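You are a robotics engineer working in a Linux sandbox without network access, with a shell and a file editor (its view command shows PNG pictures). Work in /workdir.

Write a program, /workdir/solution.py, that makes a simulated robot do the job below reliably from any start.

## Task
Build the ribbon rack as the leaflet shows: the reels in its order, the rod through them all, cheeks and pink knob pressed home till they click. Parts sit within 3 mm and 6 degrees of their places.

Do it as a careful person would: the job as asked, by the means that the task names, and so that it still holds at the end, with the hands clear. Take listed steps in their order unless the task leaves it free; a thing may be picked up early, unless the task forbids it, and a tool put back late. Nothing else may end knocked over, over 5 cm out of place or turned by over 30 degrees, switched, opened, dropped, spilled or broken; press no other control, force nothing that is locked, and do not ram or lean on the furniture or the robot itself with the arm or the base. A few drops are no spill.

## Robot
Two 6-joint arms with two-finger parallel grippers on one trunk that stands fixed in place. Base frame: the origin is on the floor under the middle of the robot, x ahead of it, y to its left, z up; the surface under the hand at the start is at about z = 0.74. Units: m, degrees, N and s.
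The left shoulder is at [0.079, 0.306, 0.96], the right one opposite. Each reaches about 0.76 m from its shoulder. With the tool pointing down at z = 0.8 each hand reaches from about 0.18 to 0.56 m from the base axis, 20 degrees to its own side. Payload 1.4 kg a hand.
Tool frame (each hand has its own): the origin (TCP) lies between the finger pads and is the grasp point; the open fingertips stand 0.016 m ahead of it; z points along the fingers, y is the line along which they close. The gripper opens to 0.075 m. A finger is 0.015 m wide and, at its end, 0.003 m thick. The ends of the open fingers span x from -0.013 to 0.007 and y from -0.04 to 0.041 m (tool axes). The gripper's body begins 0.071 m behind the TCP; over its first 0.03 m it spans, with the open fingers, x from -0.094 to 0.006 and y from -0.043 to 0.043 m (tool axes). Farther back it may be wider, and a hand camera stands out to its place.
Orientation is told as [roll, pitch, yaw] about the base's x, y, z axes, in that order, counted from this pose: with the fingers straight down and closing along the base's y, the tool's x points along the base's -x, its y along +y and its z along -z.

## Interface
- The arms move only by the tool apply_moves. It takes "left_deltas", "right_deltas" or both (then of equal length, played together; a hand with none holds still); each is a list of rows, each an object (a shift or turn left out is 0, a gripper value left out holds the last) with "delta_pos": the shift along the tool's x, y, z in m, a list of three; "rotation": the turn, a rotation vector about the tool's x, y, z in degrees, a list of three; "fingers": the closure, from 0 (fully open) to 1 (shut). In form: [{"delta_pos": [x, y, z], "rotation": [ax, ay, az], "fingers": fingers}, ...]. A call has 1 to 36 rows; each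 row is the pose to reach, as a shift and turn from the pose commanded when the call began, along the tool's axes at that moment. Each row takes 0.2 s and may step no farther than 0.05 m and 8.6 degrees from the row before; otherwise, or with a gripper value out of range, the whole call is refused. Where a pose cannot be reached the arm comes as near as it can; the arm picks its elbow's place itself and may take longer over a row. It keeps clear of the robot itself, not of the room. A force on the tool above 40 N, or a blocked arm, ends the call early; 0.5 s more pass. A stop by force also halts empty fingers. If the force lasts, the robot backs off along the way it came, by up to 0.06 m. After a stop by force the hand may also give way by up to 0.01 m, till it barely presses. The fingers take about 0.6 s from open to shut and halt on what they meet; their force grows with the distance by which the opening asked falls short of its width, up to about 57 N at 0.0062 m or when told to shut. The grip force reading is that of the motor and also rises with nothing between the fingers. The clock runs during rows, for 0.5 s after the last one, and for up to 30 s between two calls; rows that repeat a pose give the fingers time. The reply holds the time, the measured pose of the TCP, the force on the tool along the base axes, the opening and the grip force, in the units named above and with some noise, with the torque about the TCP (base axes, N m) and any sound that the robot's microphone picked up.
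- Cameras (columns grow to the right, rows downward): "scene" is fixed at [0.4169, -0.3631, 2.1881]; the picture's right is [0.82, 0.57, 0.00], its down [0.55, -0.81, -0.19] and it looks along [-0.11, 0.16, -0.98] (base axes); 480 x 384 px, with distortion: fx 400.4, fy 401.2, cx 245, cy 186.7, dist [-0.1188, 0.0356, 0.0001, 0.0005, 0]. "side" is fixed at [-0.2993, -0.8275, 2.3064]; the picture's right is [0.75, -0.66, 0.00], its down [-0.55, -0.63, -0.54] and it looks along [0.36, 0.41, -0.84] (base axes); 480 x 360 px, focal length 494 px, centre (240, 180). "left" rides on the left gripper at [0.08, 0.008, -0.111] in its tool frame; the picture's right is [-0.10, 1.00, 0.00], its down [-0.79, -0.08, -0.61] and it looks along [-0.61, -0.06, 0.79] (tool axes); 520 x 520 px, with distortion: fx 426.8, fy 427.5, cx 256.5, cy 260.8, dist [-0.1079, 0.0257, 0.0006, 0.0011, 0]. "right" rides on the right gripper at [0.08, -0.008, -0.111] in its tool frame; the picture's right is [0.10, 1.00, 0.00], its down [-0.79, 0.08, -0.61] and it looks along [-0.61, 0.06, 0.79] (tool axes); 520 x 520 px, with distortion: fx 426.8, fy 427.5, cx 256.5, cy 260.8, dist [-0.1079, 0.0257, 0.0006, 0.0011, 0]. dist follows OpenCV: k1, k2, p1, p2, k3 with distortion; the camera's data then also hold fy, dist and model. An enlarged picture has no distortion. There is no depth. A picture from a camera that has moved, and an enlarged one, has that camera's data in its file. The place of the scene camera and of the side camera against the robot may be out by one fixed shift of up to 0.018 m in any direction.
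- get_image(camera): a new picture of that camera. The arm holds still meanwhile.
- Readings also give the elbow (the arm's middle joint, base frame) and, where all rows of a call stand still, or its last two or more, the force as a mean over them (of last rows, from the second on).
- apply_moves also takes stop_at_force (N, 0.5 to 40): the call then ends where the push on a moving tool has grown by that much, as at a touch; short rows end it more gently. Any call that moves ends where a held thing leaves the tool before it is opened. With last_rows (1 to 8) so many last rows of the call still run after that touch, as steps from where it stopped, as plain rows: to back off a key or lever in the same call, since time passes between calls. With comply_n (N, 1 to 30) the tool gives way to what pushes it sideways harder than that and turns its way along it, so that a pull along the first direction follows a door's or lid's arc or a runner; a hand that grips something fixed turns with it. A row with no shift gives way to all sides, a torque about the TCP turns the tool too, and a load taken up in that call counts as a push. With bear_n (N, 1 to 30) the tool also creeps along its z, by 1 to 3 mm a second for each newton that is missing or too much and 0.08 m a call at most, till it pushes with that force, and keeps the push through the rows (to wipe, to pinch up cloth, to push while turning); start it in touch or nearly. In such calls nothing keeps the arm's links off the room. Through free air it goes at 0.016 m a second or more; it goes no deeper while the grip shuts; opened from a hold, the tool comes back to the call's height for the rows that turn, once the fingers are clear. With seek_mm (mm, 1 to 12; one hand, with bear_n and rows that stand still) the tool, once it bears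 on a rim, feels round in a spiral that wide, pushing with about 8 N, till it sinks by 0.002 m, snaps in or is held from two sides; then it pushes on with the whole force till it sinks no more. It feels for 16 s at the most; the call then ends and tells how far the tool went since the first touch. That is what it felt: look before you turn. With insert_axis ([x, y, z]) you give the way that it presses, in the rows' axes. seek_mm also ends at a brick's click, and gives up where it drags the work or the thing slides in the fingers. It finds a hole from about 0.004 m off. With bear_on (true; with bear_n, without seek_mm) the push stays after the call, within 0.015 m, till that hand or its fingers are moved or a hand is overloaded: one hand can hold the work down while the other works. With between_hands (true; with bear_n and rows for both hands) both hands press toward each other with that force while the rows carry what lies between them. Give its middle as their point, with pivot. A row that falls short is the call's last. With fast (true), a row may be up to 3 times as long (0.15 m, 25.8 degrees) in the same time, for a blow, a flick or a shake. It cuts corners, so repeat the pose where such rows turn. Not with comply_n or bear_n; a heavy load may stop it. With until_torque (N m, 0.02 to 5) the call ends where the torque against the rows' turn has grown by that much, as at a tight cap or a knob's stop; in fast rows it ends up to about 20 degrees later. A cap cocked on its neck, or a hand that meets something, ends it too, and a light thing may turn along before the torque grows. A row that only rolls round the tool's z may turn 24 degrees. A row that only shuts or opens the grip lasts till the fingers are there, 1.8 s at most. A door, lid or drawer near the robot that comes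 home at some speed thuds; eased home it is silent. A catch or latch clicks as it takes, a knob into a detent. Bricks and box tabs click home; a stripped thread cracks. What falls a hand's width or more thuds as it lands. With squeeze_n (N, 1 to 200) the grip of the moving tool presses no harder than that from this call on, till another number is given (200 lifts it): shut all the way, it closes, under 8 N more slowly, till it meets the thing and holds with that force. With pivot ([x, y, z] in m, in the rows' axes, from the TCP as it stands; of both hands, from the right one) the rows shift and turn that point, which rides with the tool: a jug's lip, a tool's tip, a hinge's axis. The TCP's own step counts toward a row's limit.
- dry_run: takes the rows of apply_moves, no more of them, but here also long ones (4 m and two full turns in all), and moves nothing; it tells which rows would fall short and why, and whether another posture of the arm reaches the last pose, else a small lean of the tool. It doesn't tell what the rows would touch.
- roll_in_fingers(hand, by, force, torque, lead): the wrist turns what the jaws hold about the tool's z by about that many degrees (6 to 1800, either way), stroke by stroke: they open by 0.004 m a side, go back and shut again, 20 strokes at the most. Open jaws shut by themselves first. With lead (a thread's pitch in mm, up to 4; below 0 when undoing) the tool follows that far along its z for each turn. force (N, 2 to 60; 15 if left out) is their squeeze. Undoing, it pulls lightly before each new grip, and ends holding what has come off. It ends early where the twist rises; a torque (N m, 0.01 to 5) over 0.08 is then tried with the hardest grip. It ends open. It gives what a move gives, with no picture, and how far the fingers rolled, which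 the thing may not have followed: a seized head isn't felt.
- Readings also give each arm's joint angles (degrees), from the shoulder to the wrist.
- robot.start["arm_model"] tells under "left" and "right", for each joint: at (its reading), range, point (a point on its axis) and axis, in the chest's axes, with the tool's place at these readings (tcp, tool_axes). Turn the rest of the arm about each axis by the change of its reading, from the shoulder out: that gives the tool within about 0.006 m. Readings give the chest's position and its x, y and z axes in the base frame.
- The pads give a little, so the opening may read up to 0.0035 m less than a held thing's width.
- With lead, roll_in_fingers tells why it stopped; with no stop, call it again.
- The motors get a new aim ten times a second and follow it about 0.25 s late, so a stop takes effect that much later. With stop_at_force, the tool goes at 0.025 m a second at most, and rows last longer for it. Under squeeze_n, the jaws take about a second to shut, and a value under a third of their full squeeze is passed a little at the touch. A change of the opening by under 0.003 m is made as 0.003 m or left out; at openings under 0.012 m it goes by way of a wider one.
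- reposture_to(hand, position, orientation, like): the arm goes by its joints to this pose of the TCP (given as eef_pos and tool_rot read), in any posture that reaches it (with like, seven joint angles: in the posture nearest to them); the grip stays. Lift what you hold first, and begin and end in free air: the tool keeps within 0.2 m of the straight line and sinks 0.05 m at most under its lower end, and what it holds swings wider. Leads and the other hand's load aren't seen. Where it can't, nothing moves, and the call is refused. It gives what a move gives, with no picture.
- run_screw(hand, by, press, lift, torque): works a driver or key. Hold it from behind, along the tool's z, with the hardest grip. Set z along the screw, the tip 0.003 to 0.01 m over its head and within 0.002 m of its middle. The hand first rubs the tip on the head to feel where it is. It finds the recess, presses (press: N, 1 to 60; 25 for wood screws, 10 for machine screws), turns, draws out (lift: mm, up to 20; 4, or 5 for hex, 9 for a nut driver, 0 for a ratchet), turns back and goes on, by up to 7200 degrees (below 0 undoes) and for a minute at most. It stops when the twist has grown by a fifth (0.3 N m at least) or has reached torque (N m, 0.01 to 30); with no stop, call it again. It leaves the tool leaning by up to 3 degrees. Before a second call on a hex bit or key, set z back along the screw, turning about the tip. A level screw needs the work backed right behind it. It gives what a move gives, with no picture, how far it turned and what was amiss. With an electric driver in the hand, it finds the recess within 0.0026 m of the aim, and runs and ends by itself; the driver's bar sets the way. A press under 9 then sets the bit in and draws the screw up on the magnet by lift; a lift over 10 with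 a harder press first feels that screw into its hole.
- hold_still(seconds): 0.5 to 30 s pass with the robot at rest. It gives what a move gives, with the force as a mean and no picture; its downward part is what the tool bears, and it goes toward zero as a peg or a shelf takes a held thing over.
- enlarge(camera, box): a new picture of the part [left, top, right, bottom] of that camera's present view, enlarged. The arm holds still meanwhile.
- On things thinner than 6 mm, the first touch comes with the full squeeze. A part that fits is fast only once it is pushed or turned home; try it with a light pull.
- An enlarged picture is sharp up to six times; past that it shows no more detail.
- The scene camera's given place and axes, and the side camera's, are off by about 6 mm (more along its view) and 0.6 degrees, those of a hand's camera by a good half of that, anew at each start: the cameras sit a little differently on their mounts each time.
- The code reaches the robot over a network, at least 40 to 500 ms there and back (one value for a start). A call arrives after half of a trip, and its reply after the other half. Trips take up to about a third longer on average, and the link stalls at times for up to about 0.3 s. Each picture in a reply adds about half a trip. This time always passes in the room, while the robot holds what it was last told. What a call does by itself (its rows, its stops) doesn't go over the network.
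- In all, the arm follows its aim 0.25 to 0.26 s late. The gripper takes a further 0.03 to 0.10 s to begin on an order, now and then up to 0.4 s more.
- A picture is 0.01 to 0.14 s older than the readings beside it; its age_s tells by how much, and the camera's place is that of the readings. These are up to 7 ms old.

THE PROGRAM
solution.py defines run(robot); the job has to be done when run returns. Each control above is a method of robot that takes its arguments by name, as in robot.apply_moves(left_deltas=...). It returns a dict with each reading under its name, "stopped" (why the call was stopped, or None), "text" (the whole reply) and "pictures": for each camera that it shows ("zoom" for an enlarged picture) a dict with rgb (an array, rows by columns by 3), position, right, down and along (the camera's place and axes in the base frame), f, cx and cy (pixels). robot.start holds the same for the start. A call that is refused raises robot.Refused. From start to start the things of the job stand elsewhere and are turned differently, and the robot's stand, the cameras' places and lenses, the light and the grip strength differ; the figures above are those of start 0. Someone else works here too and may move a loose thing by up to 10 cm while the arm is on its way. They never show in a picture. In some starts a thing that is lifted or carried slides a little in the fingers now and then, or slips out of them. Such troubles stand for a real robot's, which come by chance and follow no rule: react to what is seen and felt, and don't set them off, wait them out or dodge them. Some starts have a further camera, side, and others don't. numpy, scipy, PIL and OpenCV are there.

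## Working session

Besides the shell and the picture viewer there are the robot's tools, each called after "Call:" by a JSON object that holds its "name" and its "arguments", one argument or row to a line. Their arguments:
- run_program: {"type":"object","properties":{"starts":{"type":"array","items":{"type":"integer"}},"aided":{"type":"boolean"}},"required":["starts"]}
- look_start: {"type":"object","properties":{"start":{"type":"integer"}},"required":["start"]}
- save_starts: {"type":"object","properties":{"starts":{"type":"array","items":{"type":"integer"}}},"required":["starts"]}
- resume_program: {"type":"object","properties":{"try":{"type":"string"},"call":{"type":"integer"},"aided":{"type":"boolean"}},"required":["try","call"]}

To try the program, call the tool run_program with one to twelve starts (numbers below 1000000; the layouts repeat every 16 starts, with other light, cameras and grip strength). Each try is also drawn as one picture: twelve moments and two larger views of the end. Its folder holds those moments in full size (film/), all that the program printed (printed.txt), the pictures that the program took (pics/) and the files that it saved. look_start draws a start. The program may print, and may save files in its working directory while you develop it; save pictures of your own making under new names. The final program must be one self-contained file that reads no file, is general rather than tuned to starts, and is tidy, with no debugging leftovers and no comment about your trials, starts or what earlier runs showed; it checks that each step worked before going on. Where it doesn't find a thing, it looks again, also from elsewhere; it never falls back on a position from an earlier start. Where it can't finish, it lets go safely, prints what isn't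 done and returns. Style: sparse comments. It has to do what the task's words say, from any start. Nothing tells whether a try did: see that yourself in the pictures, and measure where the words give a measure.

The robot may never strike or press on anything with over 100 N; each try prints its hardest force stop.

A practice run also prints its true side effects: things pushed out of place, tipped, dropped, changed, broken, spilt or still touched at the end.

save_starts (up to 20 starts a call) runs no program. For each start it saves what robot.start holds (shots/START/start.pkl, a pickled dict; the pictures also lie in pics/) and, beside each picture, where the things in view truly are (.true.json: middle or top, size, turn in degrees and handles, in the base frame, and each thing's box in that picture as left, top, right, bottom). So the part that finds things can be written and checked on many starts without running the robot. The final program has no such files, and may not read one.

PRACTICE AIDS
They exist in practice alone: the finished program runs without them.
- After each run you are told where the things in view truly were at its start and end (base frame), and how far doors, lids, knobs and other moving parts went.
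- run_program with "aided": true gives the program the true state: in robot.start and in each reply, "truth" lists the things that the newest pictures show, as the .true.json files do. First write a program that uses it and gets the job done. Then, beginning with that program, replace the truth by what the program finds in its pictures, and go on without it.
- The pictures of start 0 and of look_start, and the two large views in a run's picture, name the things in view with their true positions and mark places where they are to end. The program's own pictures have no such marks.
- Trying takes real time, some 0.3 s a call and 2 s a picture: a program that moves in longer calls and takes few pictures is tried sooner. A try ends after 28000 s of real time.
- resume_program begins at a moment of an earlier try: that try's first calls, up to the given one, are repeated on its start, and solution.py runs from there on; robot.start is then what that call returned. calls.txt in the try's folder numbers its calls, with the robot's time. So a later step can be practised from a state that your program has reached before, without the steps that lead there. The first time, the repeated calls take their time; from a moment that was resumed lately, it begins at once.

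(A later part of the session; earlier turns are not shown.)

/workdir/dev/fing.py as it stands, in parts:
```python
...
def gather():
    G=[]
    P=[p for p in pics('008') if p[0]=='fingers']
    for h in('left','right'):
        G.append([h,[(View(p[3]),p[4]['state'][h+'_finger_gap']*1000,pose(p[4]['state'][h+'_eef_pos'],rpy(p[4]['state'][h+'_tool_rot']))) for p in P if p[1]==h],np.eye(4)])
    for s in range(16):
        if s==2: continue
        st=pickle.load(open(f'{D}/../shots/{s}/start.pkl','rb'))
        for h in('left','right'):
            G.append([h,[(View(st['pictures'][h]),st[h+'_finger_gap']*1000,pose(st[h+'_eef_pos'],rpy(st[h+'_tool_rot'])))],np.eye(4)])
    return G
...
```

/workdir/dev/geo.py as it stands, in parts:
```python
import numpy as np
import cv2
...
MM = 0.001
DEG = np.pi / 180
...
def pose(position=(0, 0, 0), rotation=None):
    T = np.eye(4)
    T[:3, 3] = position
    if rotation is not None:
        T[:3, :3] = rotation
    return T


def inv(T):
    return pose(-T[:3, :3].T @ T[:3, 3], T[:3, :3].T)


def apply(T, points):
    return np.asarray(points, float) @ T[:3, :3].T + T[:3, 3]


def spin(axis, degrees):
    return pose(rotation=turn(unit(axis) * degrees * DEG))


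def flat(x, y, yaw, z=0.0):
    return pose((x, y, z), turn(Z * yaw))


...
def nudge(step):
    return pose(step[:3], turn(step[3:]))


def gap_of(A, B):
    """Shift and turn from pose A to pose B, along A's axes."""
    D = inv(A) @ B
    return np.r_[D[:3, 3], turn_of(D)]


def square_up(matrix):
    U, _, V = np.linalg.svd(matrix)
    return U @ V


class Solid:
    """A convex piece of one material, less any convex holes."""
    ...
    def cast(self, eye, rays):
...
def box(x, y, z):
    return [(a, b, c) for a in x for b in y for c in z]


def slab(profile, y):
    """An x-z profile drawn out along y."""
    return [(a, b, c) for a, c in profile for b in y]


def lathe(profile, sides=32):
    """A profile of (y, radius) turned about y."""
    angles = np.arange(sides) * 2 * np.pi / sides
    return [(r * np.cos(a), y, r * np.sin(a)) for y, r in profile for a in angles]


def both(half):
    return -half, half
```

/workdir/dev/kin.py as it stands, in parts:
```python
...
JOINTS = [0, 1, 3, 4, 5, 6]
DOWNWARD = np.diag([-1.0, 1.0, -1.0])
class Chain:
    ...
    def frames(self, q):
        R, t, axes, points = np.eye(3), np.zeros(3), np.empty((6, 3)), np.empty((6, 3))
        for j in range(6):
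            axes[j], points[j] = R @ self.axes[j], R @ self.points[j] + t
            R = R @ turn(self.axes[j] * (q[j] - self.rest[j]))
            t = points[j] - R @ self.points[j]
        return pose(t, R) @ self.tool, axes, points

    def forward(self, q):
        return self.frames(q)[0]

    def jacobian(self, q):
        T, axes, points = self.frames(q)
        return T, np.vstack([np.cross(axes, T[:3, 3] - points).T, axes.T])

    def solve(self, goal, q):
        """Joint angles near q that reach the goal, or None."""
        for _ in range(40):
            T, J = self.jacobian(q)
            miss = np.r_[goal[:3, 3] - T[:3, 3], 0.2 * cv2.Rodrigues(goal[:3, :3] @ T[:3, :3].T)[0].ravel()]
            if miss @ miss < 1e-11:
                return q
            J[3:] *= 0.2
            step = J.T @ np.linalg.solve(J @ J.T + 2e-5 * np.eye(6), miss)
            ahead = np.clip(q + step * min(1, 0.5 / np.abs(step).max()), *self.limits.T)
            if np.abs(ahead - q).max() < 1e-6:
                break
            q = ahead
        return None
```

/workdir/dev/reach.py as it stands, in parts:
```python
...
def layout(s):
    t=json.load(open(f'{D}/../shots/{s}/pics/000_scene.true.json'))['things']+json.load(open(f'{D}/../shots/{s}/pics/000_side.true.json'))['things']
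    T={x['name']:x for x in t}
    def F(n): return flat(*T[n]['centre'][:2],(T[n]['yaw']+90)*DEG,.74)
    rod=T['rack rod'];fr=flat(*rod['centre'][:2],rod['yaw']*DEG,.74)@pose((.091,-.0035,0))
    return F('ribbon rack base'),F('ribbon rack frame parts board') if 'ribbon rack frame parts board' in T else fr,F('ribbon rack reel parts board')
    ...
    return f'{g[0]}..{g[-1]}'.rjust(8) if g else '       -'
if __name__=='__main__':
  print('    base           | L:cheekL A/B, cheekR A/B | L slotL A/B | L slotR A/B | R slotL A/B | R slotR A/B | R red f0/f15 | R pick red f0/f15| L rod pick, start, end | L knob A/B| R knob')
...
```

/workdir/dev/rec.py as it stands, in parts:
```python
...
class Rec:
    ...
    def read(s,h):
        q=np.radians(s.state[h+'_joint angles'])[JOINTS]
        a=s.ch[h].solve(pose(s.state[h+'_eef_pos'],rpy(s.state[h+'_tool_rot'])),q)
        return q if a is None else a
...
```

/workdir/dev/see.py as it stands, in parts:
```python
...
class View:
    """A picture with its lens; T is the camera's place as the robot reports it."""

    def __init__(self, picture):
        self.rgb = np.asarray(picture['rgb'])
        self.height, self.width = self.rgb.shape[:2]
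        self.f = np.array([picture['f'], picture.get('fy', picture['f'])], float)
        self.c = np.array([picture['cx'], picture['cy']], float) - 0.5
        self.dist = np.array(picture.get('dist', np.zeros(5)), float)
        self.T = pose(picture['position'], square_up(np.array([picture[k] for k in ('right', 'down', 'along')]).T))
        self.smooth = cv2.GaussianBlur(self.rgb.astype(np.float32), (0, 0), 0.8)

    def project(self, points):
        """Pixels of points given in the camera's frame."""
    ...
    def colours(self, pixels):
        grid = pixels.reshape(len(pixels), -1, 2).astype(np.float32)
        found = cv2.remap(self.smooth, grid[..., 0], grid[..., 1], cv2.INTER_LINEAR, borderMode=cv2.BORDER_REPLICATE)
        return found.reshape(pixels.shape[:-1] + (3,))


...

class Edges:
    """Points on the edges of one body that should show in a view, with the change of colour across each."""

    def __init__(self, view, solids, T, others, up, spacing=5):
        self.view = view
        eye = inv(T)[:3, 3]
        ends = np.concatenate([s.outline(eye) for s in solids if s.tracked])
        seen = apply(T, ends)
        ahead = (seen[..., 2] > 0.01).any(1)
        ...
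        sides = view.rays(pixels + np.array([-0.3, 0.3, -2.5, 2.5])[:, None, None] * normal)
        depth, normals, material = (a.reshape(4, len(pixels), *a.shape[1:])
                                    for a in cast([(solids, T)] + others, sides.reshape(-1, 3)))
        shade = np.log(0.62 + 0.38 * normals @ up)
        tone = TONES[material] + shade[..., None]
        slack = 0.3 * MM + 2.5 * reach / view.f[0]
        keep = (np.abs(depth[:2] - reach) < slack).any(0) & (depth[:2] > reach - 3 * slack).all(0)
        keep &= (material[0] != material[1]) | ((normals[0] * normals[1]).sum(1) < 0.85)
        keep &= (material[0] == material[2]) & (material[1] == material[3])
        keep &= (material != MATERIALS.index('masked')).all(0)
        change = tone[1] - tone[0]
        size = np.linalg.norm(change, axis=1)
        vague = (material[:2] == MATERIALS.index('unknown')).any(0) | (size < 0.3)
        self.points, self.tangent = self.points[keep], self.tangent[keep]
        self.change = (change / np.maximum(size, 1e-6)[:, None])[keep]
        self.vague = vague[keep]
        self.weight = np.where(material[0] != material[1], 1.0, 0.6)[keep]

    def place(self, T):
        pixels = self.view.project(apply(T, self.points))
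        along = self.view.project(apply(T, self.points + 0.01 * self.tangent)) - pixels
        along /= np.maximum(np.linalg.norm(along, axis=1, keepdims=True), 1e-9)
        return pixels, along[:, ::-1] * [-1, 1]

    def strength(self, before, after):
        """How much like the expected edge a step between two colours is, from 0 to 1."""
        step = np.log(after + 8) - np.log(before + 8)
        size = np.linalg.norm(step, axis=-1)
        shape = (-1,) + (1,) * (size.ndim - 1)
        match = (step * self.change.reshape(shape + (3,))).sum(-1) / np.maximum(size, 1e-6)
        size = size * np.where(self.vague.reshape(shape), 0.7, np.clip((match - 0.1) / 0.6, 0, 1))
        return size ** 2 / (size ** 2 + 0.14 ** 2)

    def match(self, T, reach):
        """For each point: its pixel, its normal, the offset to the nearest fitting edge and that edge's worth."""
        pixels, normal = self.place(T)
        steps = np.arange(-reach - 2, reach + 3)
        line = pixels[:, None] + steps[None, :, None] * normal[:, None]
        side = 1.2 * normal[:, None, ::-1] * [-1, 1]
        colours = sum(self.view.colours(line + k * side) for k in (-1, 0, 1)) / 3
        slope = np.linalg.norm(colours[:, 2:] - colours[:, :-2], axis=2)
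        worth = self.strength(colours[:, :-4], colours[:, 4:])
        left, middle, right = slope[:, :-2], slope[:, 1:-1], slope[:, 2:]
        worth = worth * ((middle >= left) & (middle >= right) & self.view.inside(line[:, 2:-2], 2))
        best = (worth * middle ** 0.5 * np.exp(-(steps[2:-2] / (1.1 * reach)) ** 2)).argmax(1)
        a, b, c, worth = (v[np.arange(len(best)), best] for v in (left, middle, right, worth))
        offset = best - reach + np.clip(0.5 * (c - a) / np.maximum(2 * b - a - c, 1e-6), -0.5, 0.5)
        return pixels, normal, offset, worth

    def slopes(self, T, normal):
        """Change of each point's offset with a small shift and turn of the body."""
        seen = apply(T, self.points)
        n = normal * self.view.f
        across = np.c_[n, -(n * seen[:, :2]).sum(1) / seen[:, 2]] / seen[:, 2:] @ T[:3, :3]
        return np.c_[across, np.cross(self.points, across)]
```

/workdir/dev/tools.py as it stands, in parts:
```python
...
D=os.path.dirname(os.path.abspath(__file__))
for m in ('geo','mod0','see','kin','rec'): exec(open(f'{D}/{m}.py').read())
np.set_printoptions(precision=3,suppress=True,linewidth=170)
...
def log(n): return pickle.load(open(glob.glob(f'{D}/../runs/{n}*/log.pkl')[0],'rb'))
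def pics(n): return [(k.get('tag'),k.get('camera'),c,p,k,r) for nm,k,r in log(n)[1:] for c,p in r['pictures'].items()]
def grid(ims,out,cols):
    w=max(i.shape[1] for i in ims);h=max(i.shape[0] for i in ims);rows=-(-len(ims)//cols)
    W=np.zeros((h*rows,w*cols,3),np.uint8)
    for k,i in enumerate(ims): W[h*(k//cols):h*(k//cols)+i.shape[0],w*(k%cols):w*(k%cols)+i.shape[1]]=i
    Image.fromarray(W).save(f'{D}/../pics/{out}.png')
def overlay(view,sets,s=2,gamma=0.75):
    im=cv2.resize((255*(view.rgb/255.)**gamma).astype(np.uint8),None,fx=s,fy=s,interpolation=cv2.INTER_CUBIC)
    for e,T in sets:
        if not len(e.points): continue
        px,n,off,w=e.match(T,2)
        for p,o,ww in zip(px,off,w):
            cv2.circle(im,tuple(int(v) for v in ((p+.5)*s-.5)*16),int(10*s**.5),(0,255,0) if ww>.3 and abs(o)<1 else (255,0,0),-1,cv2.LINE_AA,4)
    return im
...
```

```bash
cd /workdir/dev; python3 - <<'E'
s=open('geo.py').read()
s=s.replace('''def square_up(matrix):''','''def adjoint(T):
    R = T[:3, :3]
    return np.block([[R, np.cross(T[:3, 3], R.T).T], [np.zeros((3, 3)), R]])


def at(x=0.0, y=0.0, z=0.0):
    return pose(np.array([x, y, z]) * MM)


def square_up(matrix):''')
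open('geo.py','w').write(s)
E
cat > shapes.py <<'E'
# ---------------------------------------------------------------- the kit, in mm
# Axes of the base and the boards: x away from the robot, y to the left, z up from the table.
# Every part has its origin on the rod's axis, which is its y.

COLOURS = {'table': (185, 168, 135), 'felt': (92, 100, 110), 'pine': (200, 160, 105), 'walnut': (115, 75, 52),
           'ruler': (215, 195, 100), 'pink': (200, 85, 115), 'card': (200, 195, 180), 'hand': (48, 48, 48),
           'red': (175, 40, 42), 'yellow': (205, 160, 35), 'green': (55, 130, 65), 'blue': (50, 100, 175),
           'purple': (115, 60, 150), 'unknown': (170, 160, 140), 'masked': (128, 128, 128)}
MATERIALS = list(COLOURS)
TONES = np.log(np.array(list(COLOURS.values())) + 8.0)

TABLE_Z = 0.74
ORDER = ['red', 'yellow', 'green', 'blue', 'purple']
AXIS_Z, SLOT_Y, PITCH = 48, 89, 33.9
CRADLES = {'red': (60, -75), 'purple': (60, 0), 'green': (60, 75), 'yellow': (-60, -40), 'blue': (-60, 40)}


def shifted(points, x=0, y=0, z=0):
    return np.array(points, float) + [x, y, z]


def bore(y0, y1, radius, material):
    return Solid(lathe([(min(y0, y1) - 0.001, radius), (max(y0, y1) + 0.001, radius)], 20), material)


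def base_solids():
    slots = [Solid(box(both(13.3), (s * 83.7, s * 94.3), (4, 17.001)), 'walnut') for s in (-1, 1)]
    solids = [Solid(box(both(55), both(115), (0, 17)), 'walnut', slots),
              Solid(box((-51, -37), both(101.5), (17, 17.2)), 'ruler')]
    for s in (-1, 1):
        solids.append(Solid(slab([(s * 7.7, 17), (s * 21, 27.8), (s * 25.2, 27.8), (s * 25.2, 17)], both(83.4)), 'walnut'))
    for k in (-1.5, -0.5, 0.5, 1.5):
        solids.append(Solid(shifted(box(both(20), both(1.5), (17, 35)) + box(both(20), (0,), (39,)), y=k * PITCH), 'walnut'))
    return solids


def board_solids():
    return [Solid(box(both(135), both(135), (0, 8)), 'pine'), Solid(box(both(130), both(130), (8, 8.3)), 'felt')]


def frame_board_solids():
    slots = [Solid(shifted(box(both(13.8), both(5.8), (9, 22.701)), 60, y), 'walnut') for y in (-50, 50)]
    return board_solids() + [Solid(box((30, 90), both(85), (8, 22.7)), 'walnut', slots),
                             Solid(box((-25, 1), (-75, -45), (8, 16)), 'walnut', tracked=False)] + \
        [Solid(shifted(box(both(10), both(5), (8, 32)), -90, y), 'walnut') for y in (-75, 60)]


def reel_board_solids():
    solids = board_solids()
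    for x, y in CRADLES.values():
        for s in (-1, 1):
            solids += [Solid(shifted(box(both(23), (s * 15.5, s * 18.7), (8, 26)), x, y), 'walnut'),
                       Solid(shifted(box((s * 17, s * 25), both(15.5), (8, 18)), x, y), 'walnut', tracked=False)]
    return solids


def cheek_solids():
    arc = [(24 * np.cos(a), 21 * np.sin(a)) for a in np.linspace(0, np.pi, 11)]
    return [Solid(slab(arc + [(-24, -31), (24, -31)], both(4.9)), 'pine', [bore(-4.9, 4.9, 6, 'pine')]),
            Solid(box(both(13), both(4.9), (-43, -31)), 'pine')]


def reel_solids(colour):
    def disc(y0, y1, radius, material, hole):
        return Solid(lathe([(y0, radius), (y1, radius)]), material, [bore(y0, y1, hole, material)])
    return [disc(-13.4, 13.4, 25.5, colour, 8)] + \
        [solid for s in (-1, 1) for solid in (disc(s * 13.4, s * 15, 26, 'card', 8), disc(s * 15, s * 15.1, 21, colour, 12.5))]


def rod_solids():
    return [Solid(lathe([(-216.5, 2), (-207.5, 5), (-10.5, 5)], 20), 'pine'),
            Solid(lathe([(-10.5, 10.5), (-9, 12), (7.5, 12), (10.5, 9)], 24), 'pine')]


def knob_solids():
    return [Solid(lathe([(-12, 9.6), (-9.5, 12), (9.5, 12), (12, 9.6)], 24), 'pink', [bore(-5, 12, 5.5, 'pink')])]


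@lru_cache(maxsize=None)
def hand_solids(gap, mirror):
    """The gripper in its tool frame; only the fingers' outlines are exact."""
    rings = [box((-6.2, 5.8), (0, 2.8), (16,)), box((-26.2, 5.9), (0, 7.5), (-10.8,)),
             box((-72, 6.4), (5, 23.5), (-50.6,)), box((-86.7, 6.6), (4.6, 24.7), (-61.5,))]
    fingers = [Solid(shifted(a + b, y=gap / 2) * [1, s, 1], 'hand') for s in (-1, 1) for a, b in zip(rings, rings[1:])]
    return fingers + [Solid(shifted(box((-20, 4.6), (-35.1, 24.7), (-69, -61.9)), y=gap / 2) * [1, mirror, 1], 'hand'),
                      Solid(box((-94, -2.2), both(48), (-90, -69)), 'hand', tracked=False),
                      Solid(box((-80, -8), both(36), (-200, -90)), 'masked', tracked=False)]


E
sed -i 's/^import numpy as np$/from functools import lru_cache\n\nimport numpy as np/' geo.py
cat > world.py <<'E'
# ---------------------------------------------------------------- what is where

def doubt(mm, degrees):
    return np.r_[np.broadcast_to(mm, 3) * MM, np.broadcast_to(degrees, 3) * DEG]


def upright(mm, degrees):
    return doubt((mm, mm, 0), (0, 0, degrees))


def round_part(mm, degrees):
    return doubt(mm, (degrees, 0, degrees))


class Thing:
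    """A pose on a parent. Its six errors are part of the world's one Kalman filter."""

    def __init__(self, world, name, solids=(), parent=None, local=None, errors=np.zeros(6)):
        self.world, self.name, self.solids, self.parent = world, name, solids, parent
        self.local = pose() if local is None else local
        self.slot = slice(6 * len(world.things), 6 * len(world.things) + 6)
        self.support = None
        world.things.append(self)
        world.P = np.pad(world.P, (0, 6))
        self.loosen(errors)

    @property
    def T(self):
        return self.parent.T @ self.local if self.parent else self.local

    def on(self, other):
        return inv(other.T) @ self.T

    def children(self):
        return [t for t in self.world.things if t.parent is self and t.solids]

    def motion(self):
        M = self.parent.motion() if self.parent else np.zeros((6, len(self.world.P)))
        M[:, self.slot] += adjoint(self.T)
        return M

    def motion_on(self, other):
        return adjoint(inv(self.T)) @ (self.motion() - other.motion())

    def shift(self, step):
        self.local = self.local @ nudge(step)

    def loosen(self, errors):
        self.world.P[self.slot, self.slot] += np.diag(np.square(errors))

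    def put(self, parent, local, errors):
        self.parent, self.local = parent, local
        self.world.P[self.slot], self.world.P[:, self.slot] = 0, 0
        self.loosen(errors)

    def pass_to(self, parent, errors):
        A = np.eye(len(self.world.P))
        A[self.slot] = self.motion_on(parent)
        self.world.P = A @ self.world.P @ A.T
        self.parent, self.local = parent, self.on(parent)
        self.loosen(errors)


class World:
    def __init__(self):
        self.things, self.P = [], np.zeros((0, 0))
        self.random = np.random.default_rng(0)
        self.table = Thing(self, 'table', [Solid(box(both(1500), both(1500), (-30, 0)), 'table', tracked=False)],
                           local=pose(Z * TABLE_Z), errors=doubt((0, 0, 4), 0))

    def shift(self, step):
        for thing in self.things:
            thing.shift(step[thing.slot])

    def update(self, H, g):
        damp = np.linalg.inv(np.eye(len(H)) + self.P @ H)
        self.shift(damp @ self.P @ g)
        self.P = damp @ self.P
        self.P = (self.P + self.P.T) / 2

    def edges(self, view, thing, spacing=5):
        to_view = inv(view.camera.T)
        others = [(t.solids, to_view @ t.T) for t in self.things if t is not thing and t.solids]
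        return Edges(view, thing.solids, to_view @ thing.T, others, to_view[:3, 2], spacing)

    def search(self, view, edges):
        """Tries many states that the filter still allows and returns the step to the one that fits best."""
        values, vectors = np.linalg.eigh(self.P)
        root = vectors * np.sqrt(np.maximum(values, 0))
        points, normals, moves, marks = [], [], [], []
        for thing, e in edges.items():
            T = thing.on(view.camera)
            G = adjoint(T) @ thing.motion_on(view.camera) @ root
            points.append(apply(T, e.points))
            normals.append(e.place(T)[1])
            moves.append(G[:3] + np.cross(G[3:].T, points[-1][:, None]).transpose(0, 2, 1))
            marks.append(np.c_[e.change, e.vague, e.weight])
        some = self.random.permutation(sum(map(len, points)))[:260]
        points, normals, moves, marks = (np.concatenate(a)[some] for a in (points, normals, moves, marks))
        across = np.einsum('ni,nik->nk', offset_slopes(view, points, normals), moves)
        _, spread, ways = np.linalg.svd(across / np.sqrt(len(points)), full_matrices=False)
        count = min(8, (spread > 0.8).sum())
        if spread[0] < 1.5:
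            return np.zeros(len(root))
        spread, ways = spread[:count], ways[:count]
        moves = (moves @ ways.T).astype(np.float32)
        best, width = np.zeros((1, count)), 1.5 * spread[0]
        while width > 1:
            scatter = np.minimum(1.5, width / spread)
            tries = self.random.normal(size=(int(np.clip(400 * np.sqrt(width), 500, 2500)), count)) * scatter
            tries = np.vstack([best, tries + best[self.random.integers(len(best), size=len(tries))]])
            pixels = view.project(points[:, None].astype(np.float32) + (moves @ tries.T.astype(np.float32)).transpose(0, 2, 1))
            side = np.clip(width / 3, 1.5, 7) * normals[:, None]
            score = likeness(view.colours(pixels - side), view.colours(pixels + side), marks[:, :3], marks[:, 3] > 0)
            score = np.where(view.inside(pixels), score, 0.2)
            score = np.average(score, 0, marks[:, 4] * (1 - 0.6 * marks[:, 3])) - 0.002 * (tries ** 2).sum(1)
            best, width = tries[np.argsort(-score)[:12]], width / 2.5
        return root @ ways.T @ best[0]

    def measure(self, view, edges, reach):
        H, g = np.zeros_like(self.P), np.zeros(len(self.P))
        floor = np.diag(doubt(0.12, 0.1) ** 2)
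        for thing, e in edges.items():
            T = thing.on(view.camera)
            _, normal, offset, worth = e.match(T, reach)
            J = e.slopes(T, normal)
            w = worth * e.weight / (1 + (offset / (0.3 * reach)) ** 2) / (0.4 * reach) ** 2
            A = J.T @ (J * w[:, None])
            soft, G = np.linalg.inv(np.eye(6) + A @ floor), thing.motion_on(view.camera)
            H += G.T @ soft @ A @ G
            g += G.T @ soft @ J.T @ (w * offset)
        return H, g

    def track(self, view, group):
        """Fits a group of things to a picture. Each gets the share of its edges found, or None if it is out of view."""
        def visible(spacing):
            found = {t: self.edges(view, t, spacing) for t in group}
            return {t: e for t, e in found.items() if len(e.points) * spacing > 30}

        for thing in group:
            thing.support = None
        edges = visible(7)
        if not edges:
            return
        total = self.search(view, edges)
        self.shift(total)
        for reaches in ((7, 5, 4), (3, 2, 2)):
            edges = visible(4)
            for reach in reaches:
                H, g = self.measure(view, edges, reach)
                step = np.linalg.solve(np.eye(len(H)) + self.P @ H, self.P @ (g + H @ total)) - total
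                self.shift(step)
                total = total + step
        for thing, e in edges.items():
            _, _, offset, worth = e.match(thing.on(view.camera), 2)
            clear = e.weight * np.where(e.vague, 0.1, 1) * view.inside(e.place(thing.on(view.camera))[0], 4)
            if clear.sum() > 8:
                thing.support = np.average((np.abs(offset) < 1.5) & (worth > 0.25), weights=clear)
        H, g = self.measure(view, {t: e for t, e in edges.items() if (t.support or 0) > FOUND}, 2)
        self.shift(-total)
        self.update(H, g + H @ total)


FOUND = 0.45


E
python3 - <<'E'
s=open('see.py').read()
a=s.index("    def strength(self");b=s.index("    def match(self")
s=s[:a]+s[b:]
s=s.replace("worth = self.strength(colours[:, :-4], colours[:, 4:])","worth = likeness(colours[:, :-4], colours[:, 4:], self.change, self.vague)")
s=s.replace('''        seen = apply(T, self.points)
        n = normal * self.view.f
        across = np.c_[n, -(n * seen[:, :2]).sum(1) / seen[:, 2]] / seen[:, 2:] @ T[:3, :3]
''','''        across = offset_slopes(self.view, apply(T, self.points), normal) @ T[:3, :3]
''')
s=s.replace('''class Edges:''','''def likeness(before, after, change, vague):
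    """How much the steps between two colours are like the expected ones, from 0 to 1; one row for each edge point."""
    step = np.log((after + 8) / (before + 8))
    size = np.sqrt(np.einsum('nkc,nkc->nk', step, step))
    match = np.einsum('nkc,nc->nk', step, change.astype(np.float32)) / np.maximum(size, 1e-6)
    size = size * np.where(vague[:, None], 0.7, np.clip((match - 0.1) / 0.6, 0, 1))
    return size ** 2 / (size ** 2 + 0.14 ** 2)


def offset_slopes(view, points, normals):
    n = normals * view.f
    return np.c_[n, -(n * points[:, :2]).sum(1) / points[:, 2]] / points[:, 2:]


class Edges:''')
s=s.replace("def __init__(self, picture):\n        self.rgb","def __init__(self, picture, camera=None):\n        self.camera = camera\n        self.rgb")
s=s.replace("vague = (material[:2] == MATERIALS.index('unknown')).any(0) | (size < 0.3)","vague = (material[:2] == MATERIALS.index('unknown')).any(0) | (size < 0.25)")
open('see.py','w').write(s)
s=open('tools.py').read()
s=s.replace("('geo','mod0','see','kin','rec')","('geo','shapes','see','kin','world','find','rec')")
open('tools.py','w').write(s)
E
cat > find.py <<'E'
# ---------------------------------------------------------------- finding things anywhere on the table

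CELL = 3 * MM
AREA = np.array([[0.05, 0.95], [-0.85, 0.85]])


def plan_view(view, height):
    """The picture as seen from straight above, rows along x and columns along y."""
    x, y = np.meshgrid(np.arange(*AREA[0], CELL), np.arange(*AREA[1], CELL), indexing='ij')
    seen = apply(inv(view.camera.T), np.stack([x, y, np.full_like(x, height)], -1))
    pixels = view.project(seen)
    return np.log(view.colours(pixels) + 8), view.inside(pixels) & (seen[..., 2] > 0.03)


def portrait(things, half):
    """The first of some things and the rest on it, drawn from above on the table."""
    steps = np.arange(-half, half + 1) * CELL
    x, y = np.meshgrid(steps, steps, indexing='ij')
    rays = np.stack([x.ravel(), y.ravel(), np.full(x.size, -5.0)], -1)
    bodies = [(t.solids, pose(-5 * Z) @ t.on(things[0])) for t in things]
    depth, _, material = cast(bodies, rays / np.linalg.norm(rays, axis=1, keepdims=True))
    material[np.isinf(depth)] = MATERIALS.index('table')
    return TONES[material].reshape(x.shape + (3,)).astype(np.float32), np.isfinite(depth).reshape(x.shape)


def candidates(view, thing, yaws, count=3):
    """Likely places of a thing that lies flat on the table, the best first."""
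    top, known = plan_view(view, thing.world.table.T[2, 3] + 0.018)
    half = int(max(np.linalg.norm(s.points[:, :2], axis=1).max() for s in thing.solids) / CELL) + 5
    drawn, mask = portrait([thing] + thing.children(), half)
    drawn, mask = cv2.GaussianBlur(drawn, (0, 0), 1.2), cv2.dilate(mask.astype(np.uint8), np.ones((11, 11), np.uint8))
    top = cv2.copyMakeBorder(np.where(known[..., None], top, np.median(top[known], 0)), *[half] * 4, cv2.BORDER_REPLICATE)
    # Hue counts for more than brightness, which shadows change.
    top, drawn = (np.ascontiguousarray(a - 0.6 * a.mean(2, keepdims=True), np.float32) for a in (top, drawn))
    scores = []
    for yaw in yaws:
        M = cv2.getRotationMatrix2D((half, half), yaw, 1)
        turned, inside = (cv2.warpAffine(a, M, mask.shape) for a in (drawn, mask))
        inside = inside.astype(np.float32)
        turned = (turned - turned[inside > 0].mean(0)) * inside[..., None]
        sums = cv2.filter2D(np.dstack([top, (top ** 2).sum(2)]), -1, inside)[half:-half, half:-half]
        energy = sums[..., 3] - (sums[..., :3] ** 2).sum(2) / inside.sum()
        own = (turned ** 2).sum()
        scores.append(cv2.matchTemplate(top, turned, cv2.TM_CCORR) / np.sqrt(own * np.maximum(energy, 0.3 * own)))
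    scores, found = np.array(scores), []
    for _ in range(count):
        k, i, j = np.unravel_index(scores.argmax(), scores.shape)
        found.append((scores[k, i, j], flat(AREA[0, 0] + i * CELL, AREA[1, 0] + j * CELL, yaws[k] * DEG)))
        scores[:, max(i - 10, 0):i + 11, max(j - 10, 0):j + 11] = -1
    return found


E
cat > t14.py <<'E'
from tools import *
from reach import layout
import time
def kit(w):
    base=Thing(w,'base',base_solids(),w.table,flat(5,0,0));fb=Thing(w,'fb',frame_board_solids(),w.table,flat(5,0,0));rb=Thing(w,'rb',reel_board_solids(),w.table,flat(5,0,0))
    for y in(50,-50): Thing(w,'cheek',cheek_solids(),fb,at(60,y,53.7),doubt(.5,1))
    Thing(w,'rod',rod_solids(),fb,at(-90,106.5,34),round_part(1.5,.3));Thing(w,'knob',knob_solids(),fb,at(-12,-60,24),round_part(1,1))
    for c,(x,y) in CRADLES.items(): Thing(w,c,reel_solids(c),rb,at(x,y,35),round_part(.6,1))
    return base,fb,rb
if __name__=='__main__':
  ims=[]
  for s in range(16):
    st=pickle.load(open(f'{D}/../shots/{s}/start.pkl','rb'));w=World();K=kit(w)
    v=View(st['pictures']['scene']);v.camera=Thing(w,'scene',local=v.T,errors=doubt(8,.5));out=''
    t0=time.time()
    for t,L in zip(K,layout(s)):
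        c=candidates(v,t,np.arange(-45,46,5));t.put(w.table,c[0][1],upright(8,3));d0=gap_of(L,t.T)
        w.track(v,[t]+t.children());d=gap_of(L,t.T)
        out+=f' | {c[0][0]:.2f} {c[1][0]:.2f} {d0[:2]*1000//1} {d0[5]/DEG:.0f} -> {d[:2]*1000//1} {d[5]/DEG:.0f} s{t.support or 0:.2f}'
    print(s,out,round(time.time()-t0,1))
    if s<6: ims.append(overlay(v,[(w.edges(v,t),t.on(v.camera)) for k in K for t in [k]+k.children()],1.5))
  grid(ims,'m1',2)
E
python3 t14.py
```

```text
0  | 0.76 0.60 [-3.  6.] 0 -> [-3.  7.] -0 s0.71 | 0.84 0.56 [-4.  1.] 2 -> [-4.  2.] 0 s0.92 | 0.76 0.44 [-5.  8.] -2 -> [-5.  8.] -2 s0.00 5.5
1  | 0.63 0.52 [  3. -17.] 0 -> [  4. -17.] 0 s0.67 | 0.79 0.53 [  3. -23.] 0 -> [  2. -21.] -1 s0.91 | 0.54 0.40 [ -3. -22.] 1 -> [ -3. -22.] 1 s0.00 6.9
2  | 0.87 0.61 [-14.   6.] -1 -> [-14.   5.] -0 s0.88 | 0.88 0.57 [-13.   6.] -1 -> [-12.   5.] -0 s0.80 | 0.77 0.45 [-14.   0.] -1 -> [-15.   7.] -1 s0.67 7.0
3  | 0.85 0.60 [-7.  0.] 2 -> [-7.  1.] -0 s0.94 | 0.59 0.46 [-4. -1.] -2 -> [-3.  0.] -1 s0.91 | 0.86 0.44 [-7. -1.] -2 -> [-9.  3.] -2 s0.67 5.5
4  | 0.81 0.59 [  8. -16.] -1 -> [  7. -17.] 0 s0.86 | 0.81 0.53 [  0. -24.] 3 -> [ -1. -19.] 1 s0.79 | 0.67 0.42 [  7. -27.] -2 -> [  7. -21.] -1 s0.84 5.3
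5  | 0.80 0.58 [8. 8.] 1 -> [8. 7.] -1 s0.88 | 0.77 0.50 [8. 4.] -1 -> [9. 3.] -0 s0.92 | 0.71 0.39 [7. 7.] -2 -> [6. 8.] -2 s0.44 6.5
6  | 0.86 0.62 [-22.  -3.] -1 -> [-21.  -3.] -1 s0.82 | 0.70 0.48 [-18.  -9.] -1 -> [-18. -10.] 0 s0.86 | 0.66 0.38 [-22. -14.] -1 -> [-21.  -8.] -0 s0.82 5.7
7  | 0.83 0.61 [-21.   7.] -1 -> [-20.   6.] -0 s0.82 | 0.83 0.55 [-21.   3.] 0 -> [-21.   3.] 0 s0.84 | 0.73 0.42 [-21.  -5.] -1 -> [-20.  -1.] -0 s0.75 5.6
8  | 0.86 0.63 [-15.   7.] 2 -> [-14.   7.] 0 s0.82 | 0.85 0.57 [-15.   7.] -1 -> [-13.   6.] -0 s0.92 | 0.81 0.45 [-16.   2.] 2 -> [-14.   5.] 1 s0.78 5.5
9  | 0.73 0.54 [ 2. 21.] 7 -> [ 1. 20.] 0 s0.74 | 0.81 0.55 [ 1. 16.] 2 -> [ 2. 19.] 0 s0.80 | 0.87 0.44 [ 5. 18.] 1 -> [ 5. 18.] 1 s0.00 5.3
10  | 0.80 0.57 [-4. -9.] -1 -> [-4. -9.] 1 s0.82 | 0.83 0.53 [ -8. -11.] -1 -> [ -8. -10.] 1 s0.88 | 0.72 0.46 [ -4. -16.] 4 -> [ -5. -10.] 1 s0.84 5.4
11  | 0.74 0.58 [-5.  5.] -2 -> [-6.  5.] 0 s0.68 | 0.62 0.46 [-6.  6.] 2 -> [-7.  6.] 0 s0.76 | 0.77 0.41 [-2. -3.] 1 -> [-5.  4.] 1 s0.82 7.1
12  | 0.85 0.61 [-7. -9.] 1 -> [ -6. -10.] -0 s0.81 | 0.69 0.46 [ -6. -11.] 0 -> [ -4. -11.] 0 s0.67 | 0.79 0.41 [-13. -14.] 2 -> [-12.  -9.] -1 s0.79 5.8
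13  | 0.79 0.57 [ 3. -1.] -3 -> [ 5. -1.] -1 s0.85 | 0.64 0.42 [11. -8.] 2 -> [11. -6.] -1 s0.79 | 0.71 0.41 [ 2. -3.] -3 -> [ 2. -3.] -3 s0.00 5.7
14  | 0.84 0.64 [20. -8.] -1 -> [19. -6.] -0 s0.85 | 0.80 0.54 [ 19. -12.] 2 -> [19. -8.] 0 s0.87 | 0.87 0.45 [18. -8.] 0 -> [ 21. -11.] -0 s0.55 5.9
15  | 0.62 0.55 [ -6. -11.] -2 -> [-6. -9.] -0 s0.63 | 0.83 0.54 [-9. -9.] 1 -> [ -9. -10.] -0 s0.85 | 0.73 0.43 [ -9. -18.] 2 -> [-10. -10.] -0 s0.71 6.5
```

View /workdir/pics/m1.png

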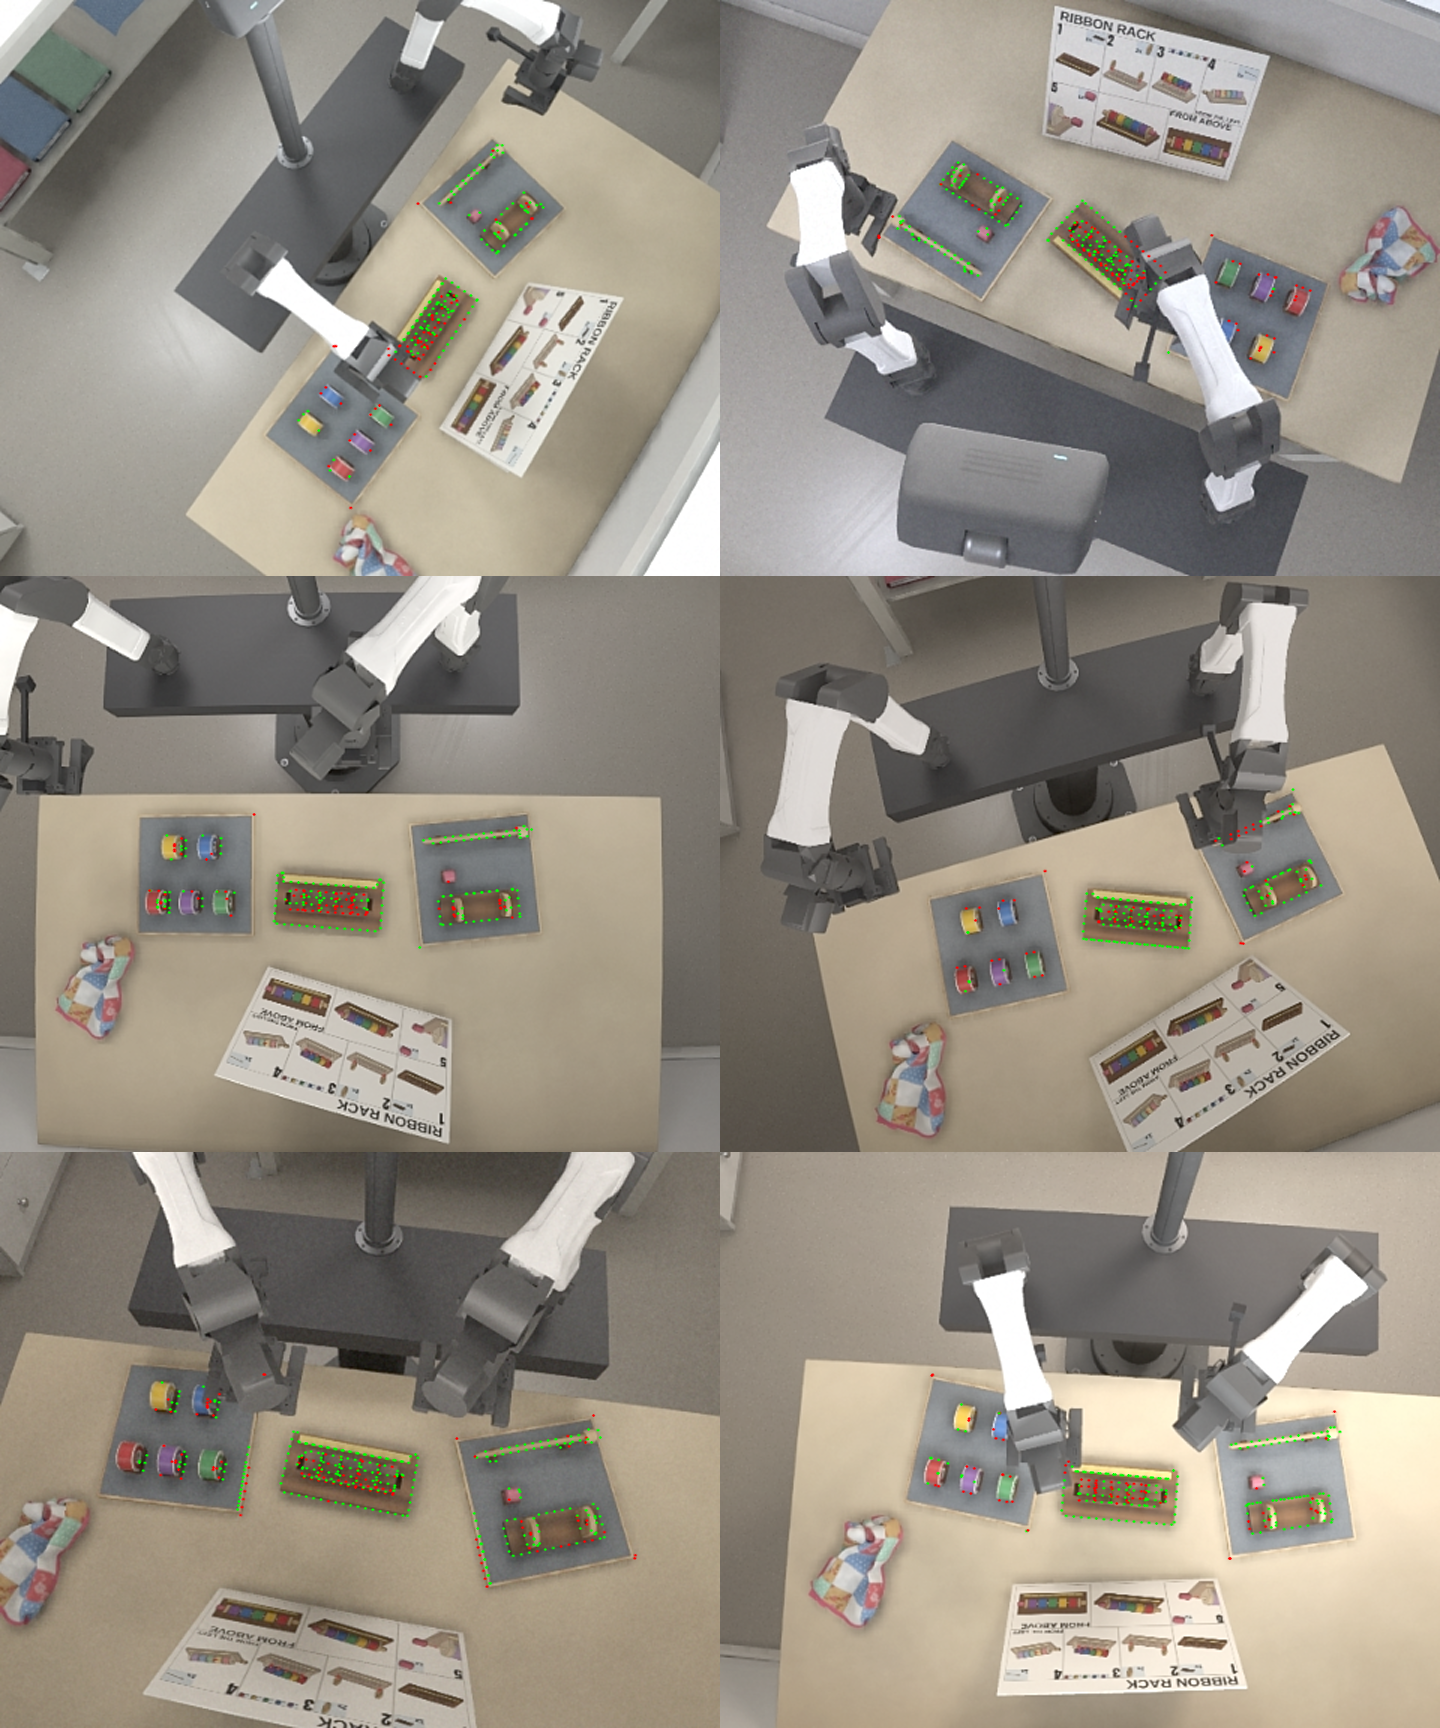

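```bash
cd /workdir/dev; python3 - <<'E'
s=open('see.py').read()
s=s.replace("""        keep &= (material[0] == material[2]) & (material[1] == material[3])
""","""        plain = TONES[material]
        keep &= (np.linalg.norm(plain[:2] - plain[2:], axis=2) <= 0.4 * np.linalg.norm(plain[0] - plain[1], axis=1)).all(0)
""")
open('see.py','w').write(s)
E
cat > arm.py <<'E'
# ---------------------------------------------------------------- moving soft arms

FRICTION = np.radians([0.5, 1.3, 1.15, 1.25, 1.25, 0.75])
STIFFNESS = np.array([80.0, 80, 80, 10, 10, 10])
OPENING = 75


class Setback(Exception):
    """A step that did not work out."""


class Hand(Thing):
    """The true joint angles are q + offset. A moving joint trails its aim by sag + way * FRICTION."""

    def __init__(self, world, side, start):
        self.chain = Chain(start['arm_model'][side], pose(start['chest position']))
        self.sign = 1 if side == 'left' else -1
        self.q = np.radians(start[side + '_joint angles'])[JOINTS]
        self.offset, self.sag, self.way = np.zeros((3, 6))
        super().__init__(world, side, errors=np.radians([1.3, 1.3, 1.3, 1.8, 1.8, 2.5]))
        self.read(start)
        self.aim = self.q.copy()
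        self.mount = inv(self.chain.forward(self.q)) @ View(start['pictures'][side]).T
        self.camera = Thing(world, side, parent=self, local=self.mount, errors=doubt((2.3, 2.3, 4), 0.22))

    @property
    def T(self):
        return self.chain.forward(self.q + self.offset)

    def motion(self):
        _, axes, points = self.chain.frames(self.q + self.offset)
        M = np.zeros((6, len(self.world.P)))
        M[:, self.slot] = np.vstack([np.cross(points, axes).T, axes.T])
        return M

    def shift(self, step):
        self.offset = self.offset + step

    def note(self, reading, rough):
        q = self.chain.solve(reading, rough)
        q = rough if q is None else q
        self.loosen(0.3 * DEG * np.sqrt(min(1, np.abs(q - self.q).max() / (15 * DEG))) * np.ones(6))
        self.q = q

    def read(self, reply):
        def value(name):
            return reply[f'{self.name}_{name}']
        rotation = Rotation.from_euler('xyz', value('tool_rot'), degrees=True).as_matrix() @ DOWNWARD
        self.note(pose(value('eef_pos'), rotation), np.radians(value('joint angles'))[JOINTS])
        self.gap, self.wrench = value('finger_gap') / MM, np.r_[value('contact_force'), value('ft_torque')]
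        self.solids = hand_solids(round(self.gap * 2) / 2, self.sign)

    def angles(self, goal, near=None, margin=3):
        """The joint readings at which the hand truly stands at the goal, or None."""
        if near is None:
            out = goal[:3, 3] - self.chain.points[0]
            near = np.array([-self.sign * np.arctan2(out[1], out[0]), 0.8, 1.2, 0.8, 1.57, 0])
        q = self.chain.solve(goal, near + self.offset, self.offset)
        if q is None:
            return None
        q = q - self.offset
        room = np.min([q - self.chain.limits[:, 0], self.chain.limits[:, 1] - q])
        return q if room > margin * DEG and q[2] > (20 + 2 * margin) * DEG else None

    def path(self, goals, step):
        """Joint readings along straight lines through the goals; by the joints where a line leaves the reach."""
        path, here = [self.q], self.T
        for goal in goals:
            end = self.angles(goal, path[-1])
            end = self.angles(goal) if end is None else end
            if end is None:
                raise Setback(f'the {self.name} hand cannot reach there')
            gap = gap_of(here, goal)
            count = int(max(np.linalg.norm(gap[:3]) / (step * MM), np.linalg.norm(gap[3:]) / (min(6, step / 2) * DEG))) + 1
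            for k in range(1, count + 1):
                q = self.angles(here @ nudge(gap * k / count), path[-1])
                path.append(path[-1] + (end - path[-1]) / (count + 1 - k) if q is None else q)
            here = goal
        return np.array(path)

    def aims(self, path):
        """Aims that lead each joint through a path by as much as its friction holds it back."""
        way = np.clip((self.aim - self.q - self.sag) / FRICTION, -1, 1)
        aims = []
        for k in range(1, len(path)):
            ahead = path[min(k + 2, len(path) - 1)] - path[k - 1]
            way = np.where(np.abs(ahead) > 0.1 * DEG, np.sign(ahead), way)
            aims.append(path[k] + self.sag + way * FRICTION)
        self.way = way
        return aims

    def give(self, force):
        """How far the aim must lie beyond the joints for the tool to push with this force."""
        return self.chain.jacobian(self.q + self.offset)[1][:3].T @ force / STIFFNESS

    def rows(self, aims):
        origin, rows = self.chain.forward(self.aim), []
        for aim in aims:
            gap = gap_of(origin, self.chain.forward(aim))
            rows.append({'delta_pos': gap[:3].tolist(), 'rotation': np.degrees(gap[3:]).tolist()})
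        return rows

    def stride(self, a, b):
        gap = gap_of(self.chain.forward(a), self.chain.forward(b))
        return max(np.linalg.norm(gap[:3]) / 0.045, np.linalg.norm(gap[3:]) / (7.8 * DEG))


class Rig:
    def __init__(self, robot):
        self.robot, self.world = robot, World()
        self.left, self.right = self.hands = [Hand(self.world, side, robot.start) for side in ('left', 'right')]
        self.fixed, self.overviews = [], {}
        for name in ('scene', 'side'):
            if name in robot.start['pictures']:
                camera = Thing(self.world, name, local=View(robot.start['pictures'][name]).T, errors=doubt(11, 0.5))
                camera.overview = View(robot.start['pictures'][name], camera)
                self.fixed.append(camera)
        self.heard = ''

    def picture(self, camera, region=None):
        if region is None:
            view = View(self.robot.get_image(camera=camera.name)['pictures'][camera.name], camera)
        else:
            view = View(self.robot.enlarge(camera=camera.name, box=[int(b) for b in region])['pictures']['zoom'], camera)
        if camera.parent:
            camera.parent.note(view.T @ inv(camera.parent.mount), camera.parent.q)
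        return view

    def play(self, plans, rest=3, gaps={}, **options):
        """Plays lists of joint aims, one for each hand. Returns False if the robot stopped short."""
        count = max(len(aims) for aims in plans.values())
        plans = {hand: [hand.aim] + list(aims) + [aims[-1]] * (count - len(aims) + rest) for hand, aims in plans.items()}
        rows = {hand: [] for hand in plans}
        for k in range(count + rest):
            parts = int(max(hand.stride(*aims[k:k + 2]) for hand, aims in plans.items())) + 1
            for hand, aims in plans.items():
                rows[hand] += list(np.linspace(aims[k], aims[k + 1], parts + 1)[1:])
        self.heard = ''
        for first in range(0, len(rows[hand]), 36):
            deltas = {}
            for hand, aims in rows.items():
                aims = np.clip(aims[first:first + 36], *(hand.chain.limits + [0.5 * DEG, -0.5 * DEG]).T)
                grip = {'fingers': float(np.clip(1 - gaps[hand] / OPENING, 0, 1))} if hand in gaps else {}
                deltas[hand.name + '_deltas'] = [dict(row, **grip) for row in hand.rows(aims)]
                hand.aim = aims[-1]
            reply = self.robot.apply_moves(**deltas, **options)
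            self.heard += reply['text']
            for hand in self.hands:
                hand.read(reply)
            if reply['stopped'] or 'out of reach' in reply['text']:
                for hand in plans:
                    hand.aim = hand.q - hand.chain.jacobian(hand.q)[1].T @ hand.wrench / STIFFNESS
                return False
        return True

    def move(self, goals, step=30, free=True, **options):
        """Takes hands through lists of poses."""
        paths = {hand: hand.path(poses, step) for hand, poses in goals.items()}
        done = self.play({hand: hand.aims(path) for hand, path in paths.items()}, **options)
        for hand, path in paths.items():
            if done and free:
                moved = np.abs(hand.q - path[max(0, len(path) - 4)]) > 0.15 * DEG
                hand.sag += np.where(moved, 0.7, 0) * (hand.aim - hand.q - hand.sag - hand.way * FRICTION)
        return done


E
python3 - <<'E'
s=open('kin.py').read()
s=s.replace('''    def solve(self, goal, q):
        """Joint angles near q that reach the goal, or None."""
''','''    def solve(self, goal, q, offset=0):
        """Joint angles near q that reach the goal, or None; the joints' limits are shifted by offset."""
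''').replace("*self.limits.T)","*(self.limits.T + offset))")
open('kin.py','w').write(s)
E
cat > dbg.py <<'E'
import pickle, time
np.set_printoptions(precision=2,suppress=True,linewidth=200)
class Tap:
    def __init__(s,robot): s.r=robot;s.start=robot.start;s.log=[('start',{},robot.start)];s.Refused=robot.Refused
    def __getattr__(s,name):
        def f(**k):
            r=getattr(s.r,name)(**k);s.log.append((name,k,r))
            ex=[l for l in r['text'].split('\n') if not l.startswith(('left_','right_','chest','time_s','taken')) and 'allow' not in l and 'times' not in l]
            if ex: print('  !',len(s.log)-1,ex)
            return r
        return f
    def save(s): pickle.dump(s.log,open('log.pkl','wb'))
def mmdeg(d): return d*np.r_[[1000]*3,[1/DEG]*3]
E
cat > e5.py <<'E'
DN=pose(rotation=DOWNWARD)
def run(robot):
    robot=Tap(robot);r=Rig(robot);rng=np.random.default_rng(int(robot.start['left_eef_pos'][0]*1e4));data=[]
    H=r.hands
    def rec(tag,G):
        for h in H: data.append((tag,h.name,h.aim.copy(),h.q.copy(),h.angles(G[h],h.q),h.wrench.copy()))
        print(tag,*[mmdeg(gap_of(G[h],h.T)) for h in H])
    try:
        for c in range(3):
            C={h:pose((rng.uniform(.35,.48),h.sign*rng.uniform(.15,.3),.88))@spin(Y,-rng.uniform(10,30))@DN for h in H}
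            r.move({h:[C[h]] for h in H});rec('big',C)
            for k in range(5):
                G={h:C[h]@nudge(rng.normal(size=6)*doubt(3,.8)) for h in H}
                for it in range(3):
                    r.move({h:[G[h]] for h in H},step=5);rec(f'small{it}',G)
                G={h:C[h]@nudge(rng.normal(size=6)*doubt(3,.8)) for h in H}
                amp=np.repeat([(-1)**i*a for i,a in enumerate(np.linspace(1.6,.6,9))],2)
                r.play({h:[h.angles(G[h],h.q)+h.sag+a*FRICTION for a in list(amp)+[0]] for h in H},rest=1);rec('dither',G)
                G={h:pose(-Z*.015)@h.T for h in H}
                r.move({h:[G[h]] for h in H},step=3);rec('down',G)
    finally:
        robot.save();pickle.dump(data,open('data.pkl','wb'))
E
cat > mk.sh <<'E'
#!/bin/bash
cd /workdir/dev; cat geo.py shapes.py see.py kin.py world.py find.py arm.py "$@" > ../solution.py; python3 -m py_compile ../solution.py
E
chmod +x mk.sh; ./mk.sh dbg.py e5.py
```

```text
(no output)
```

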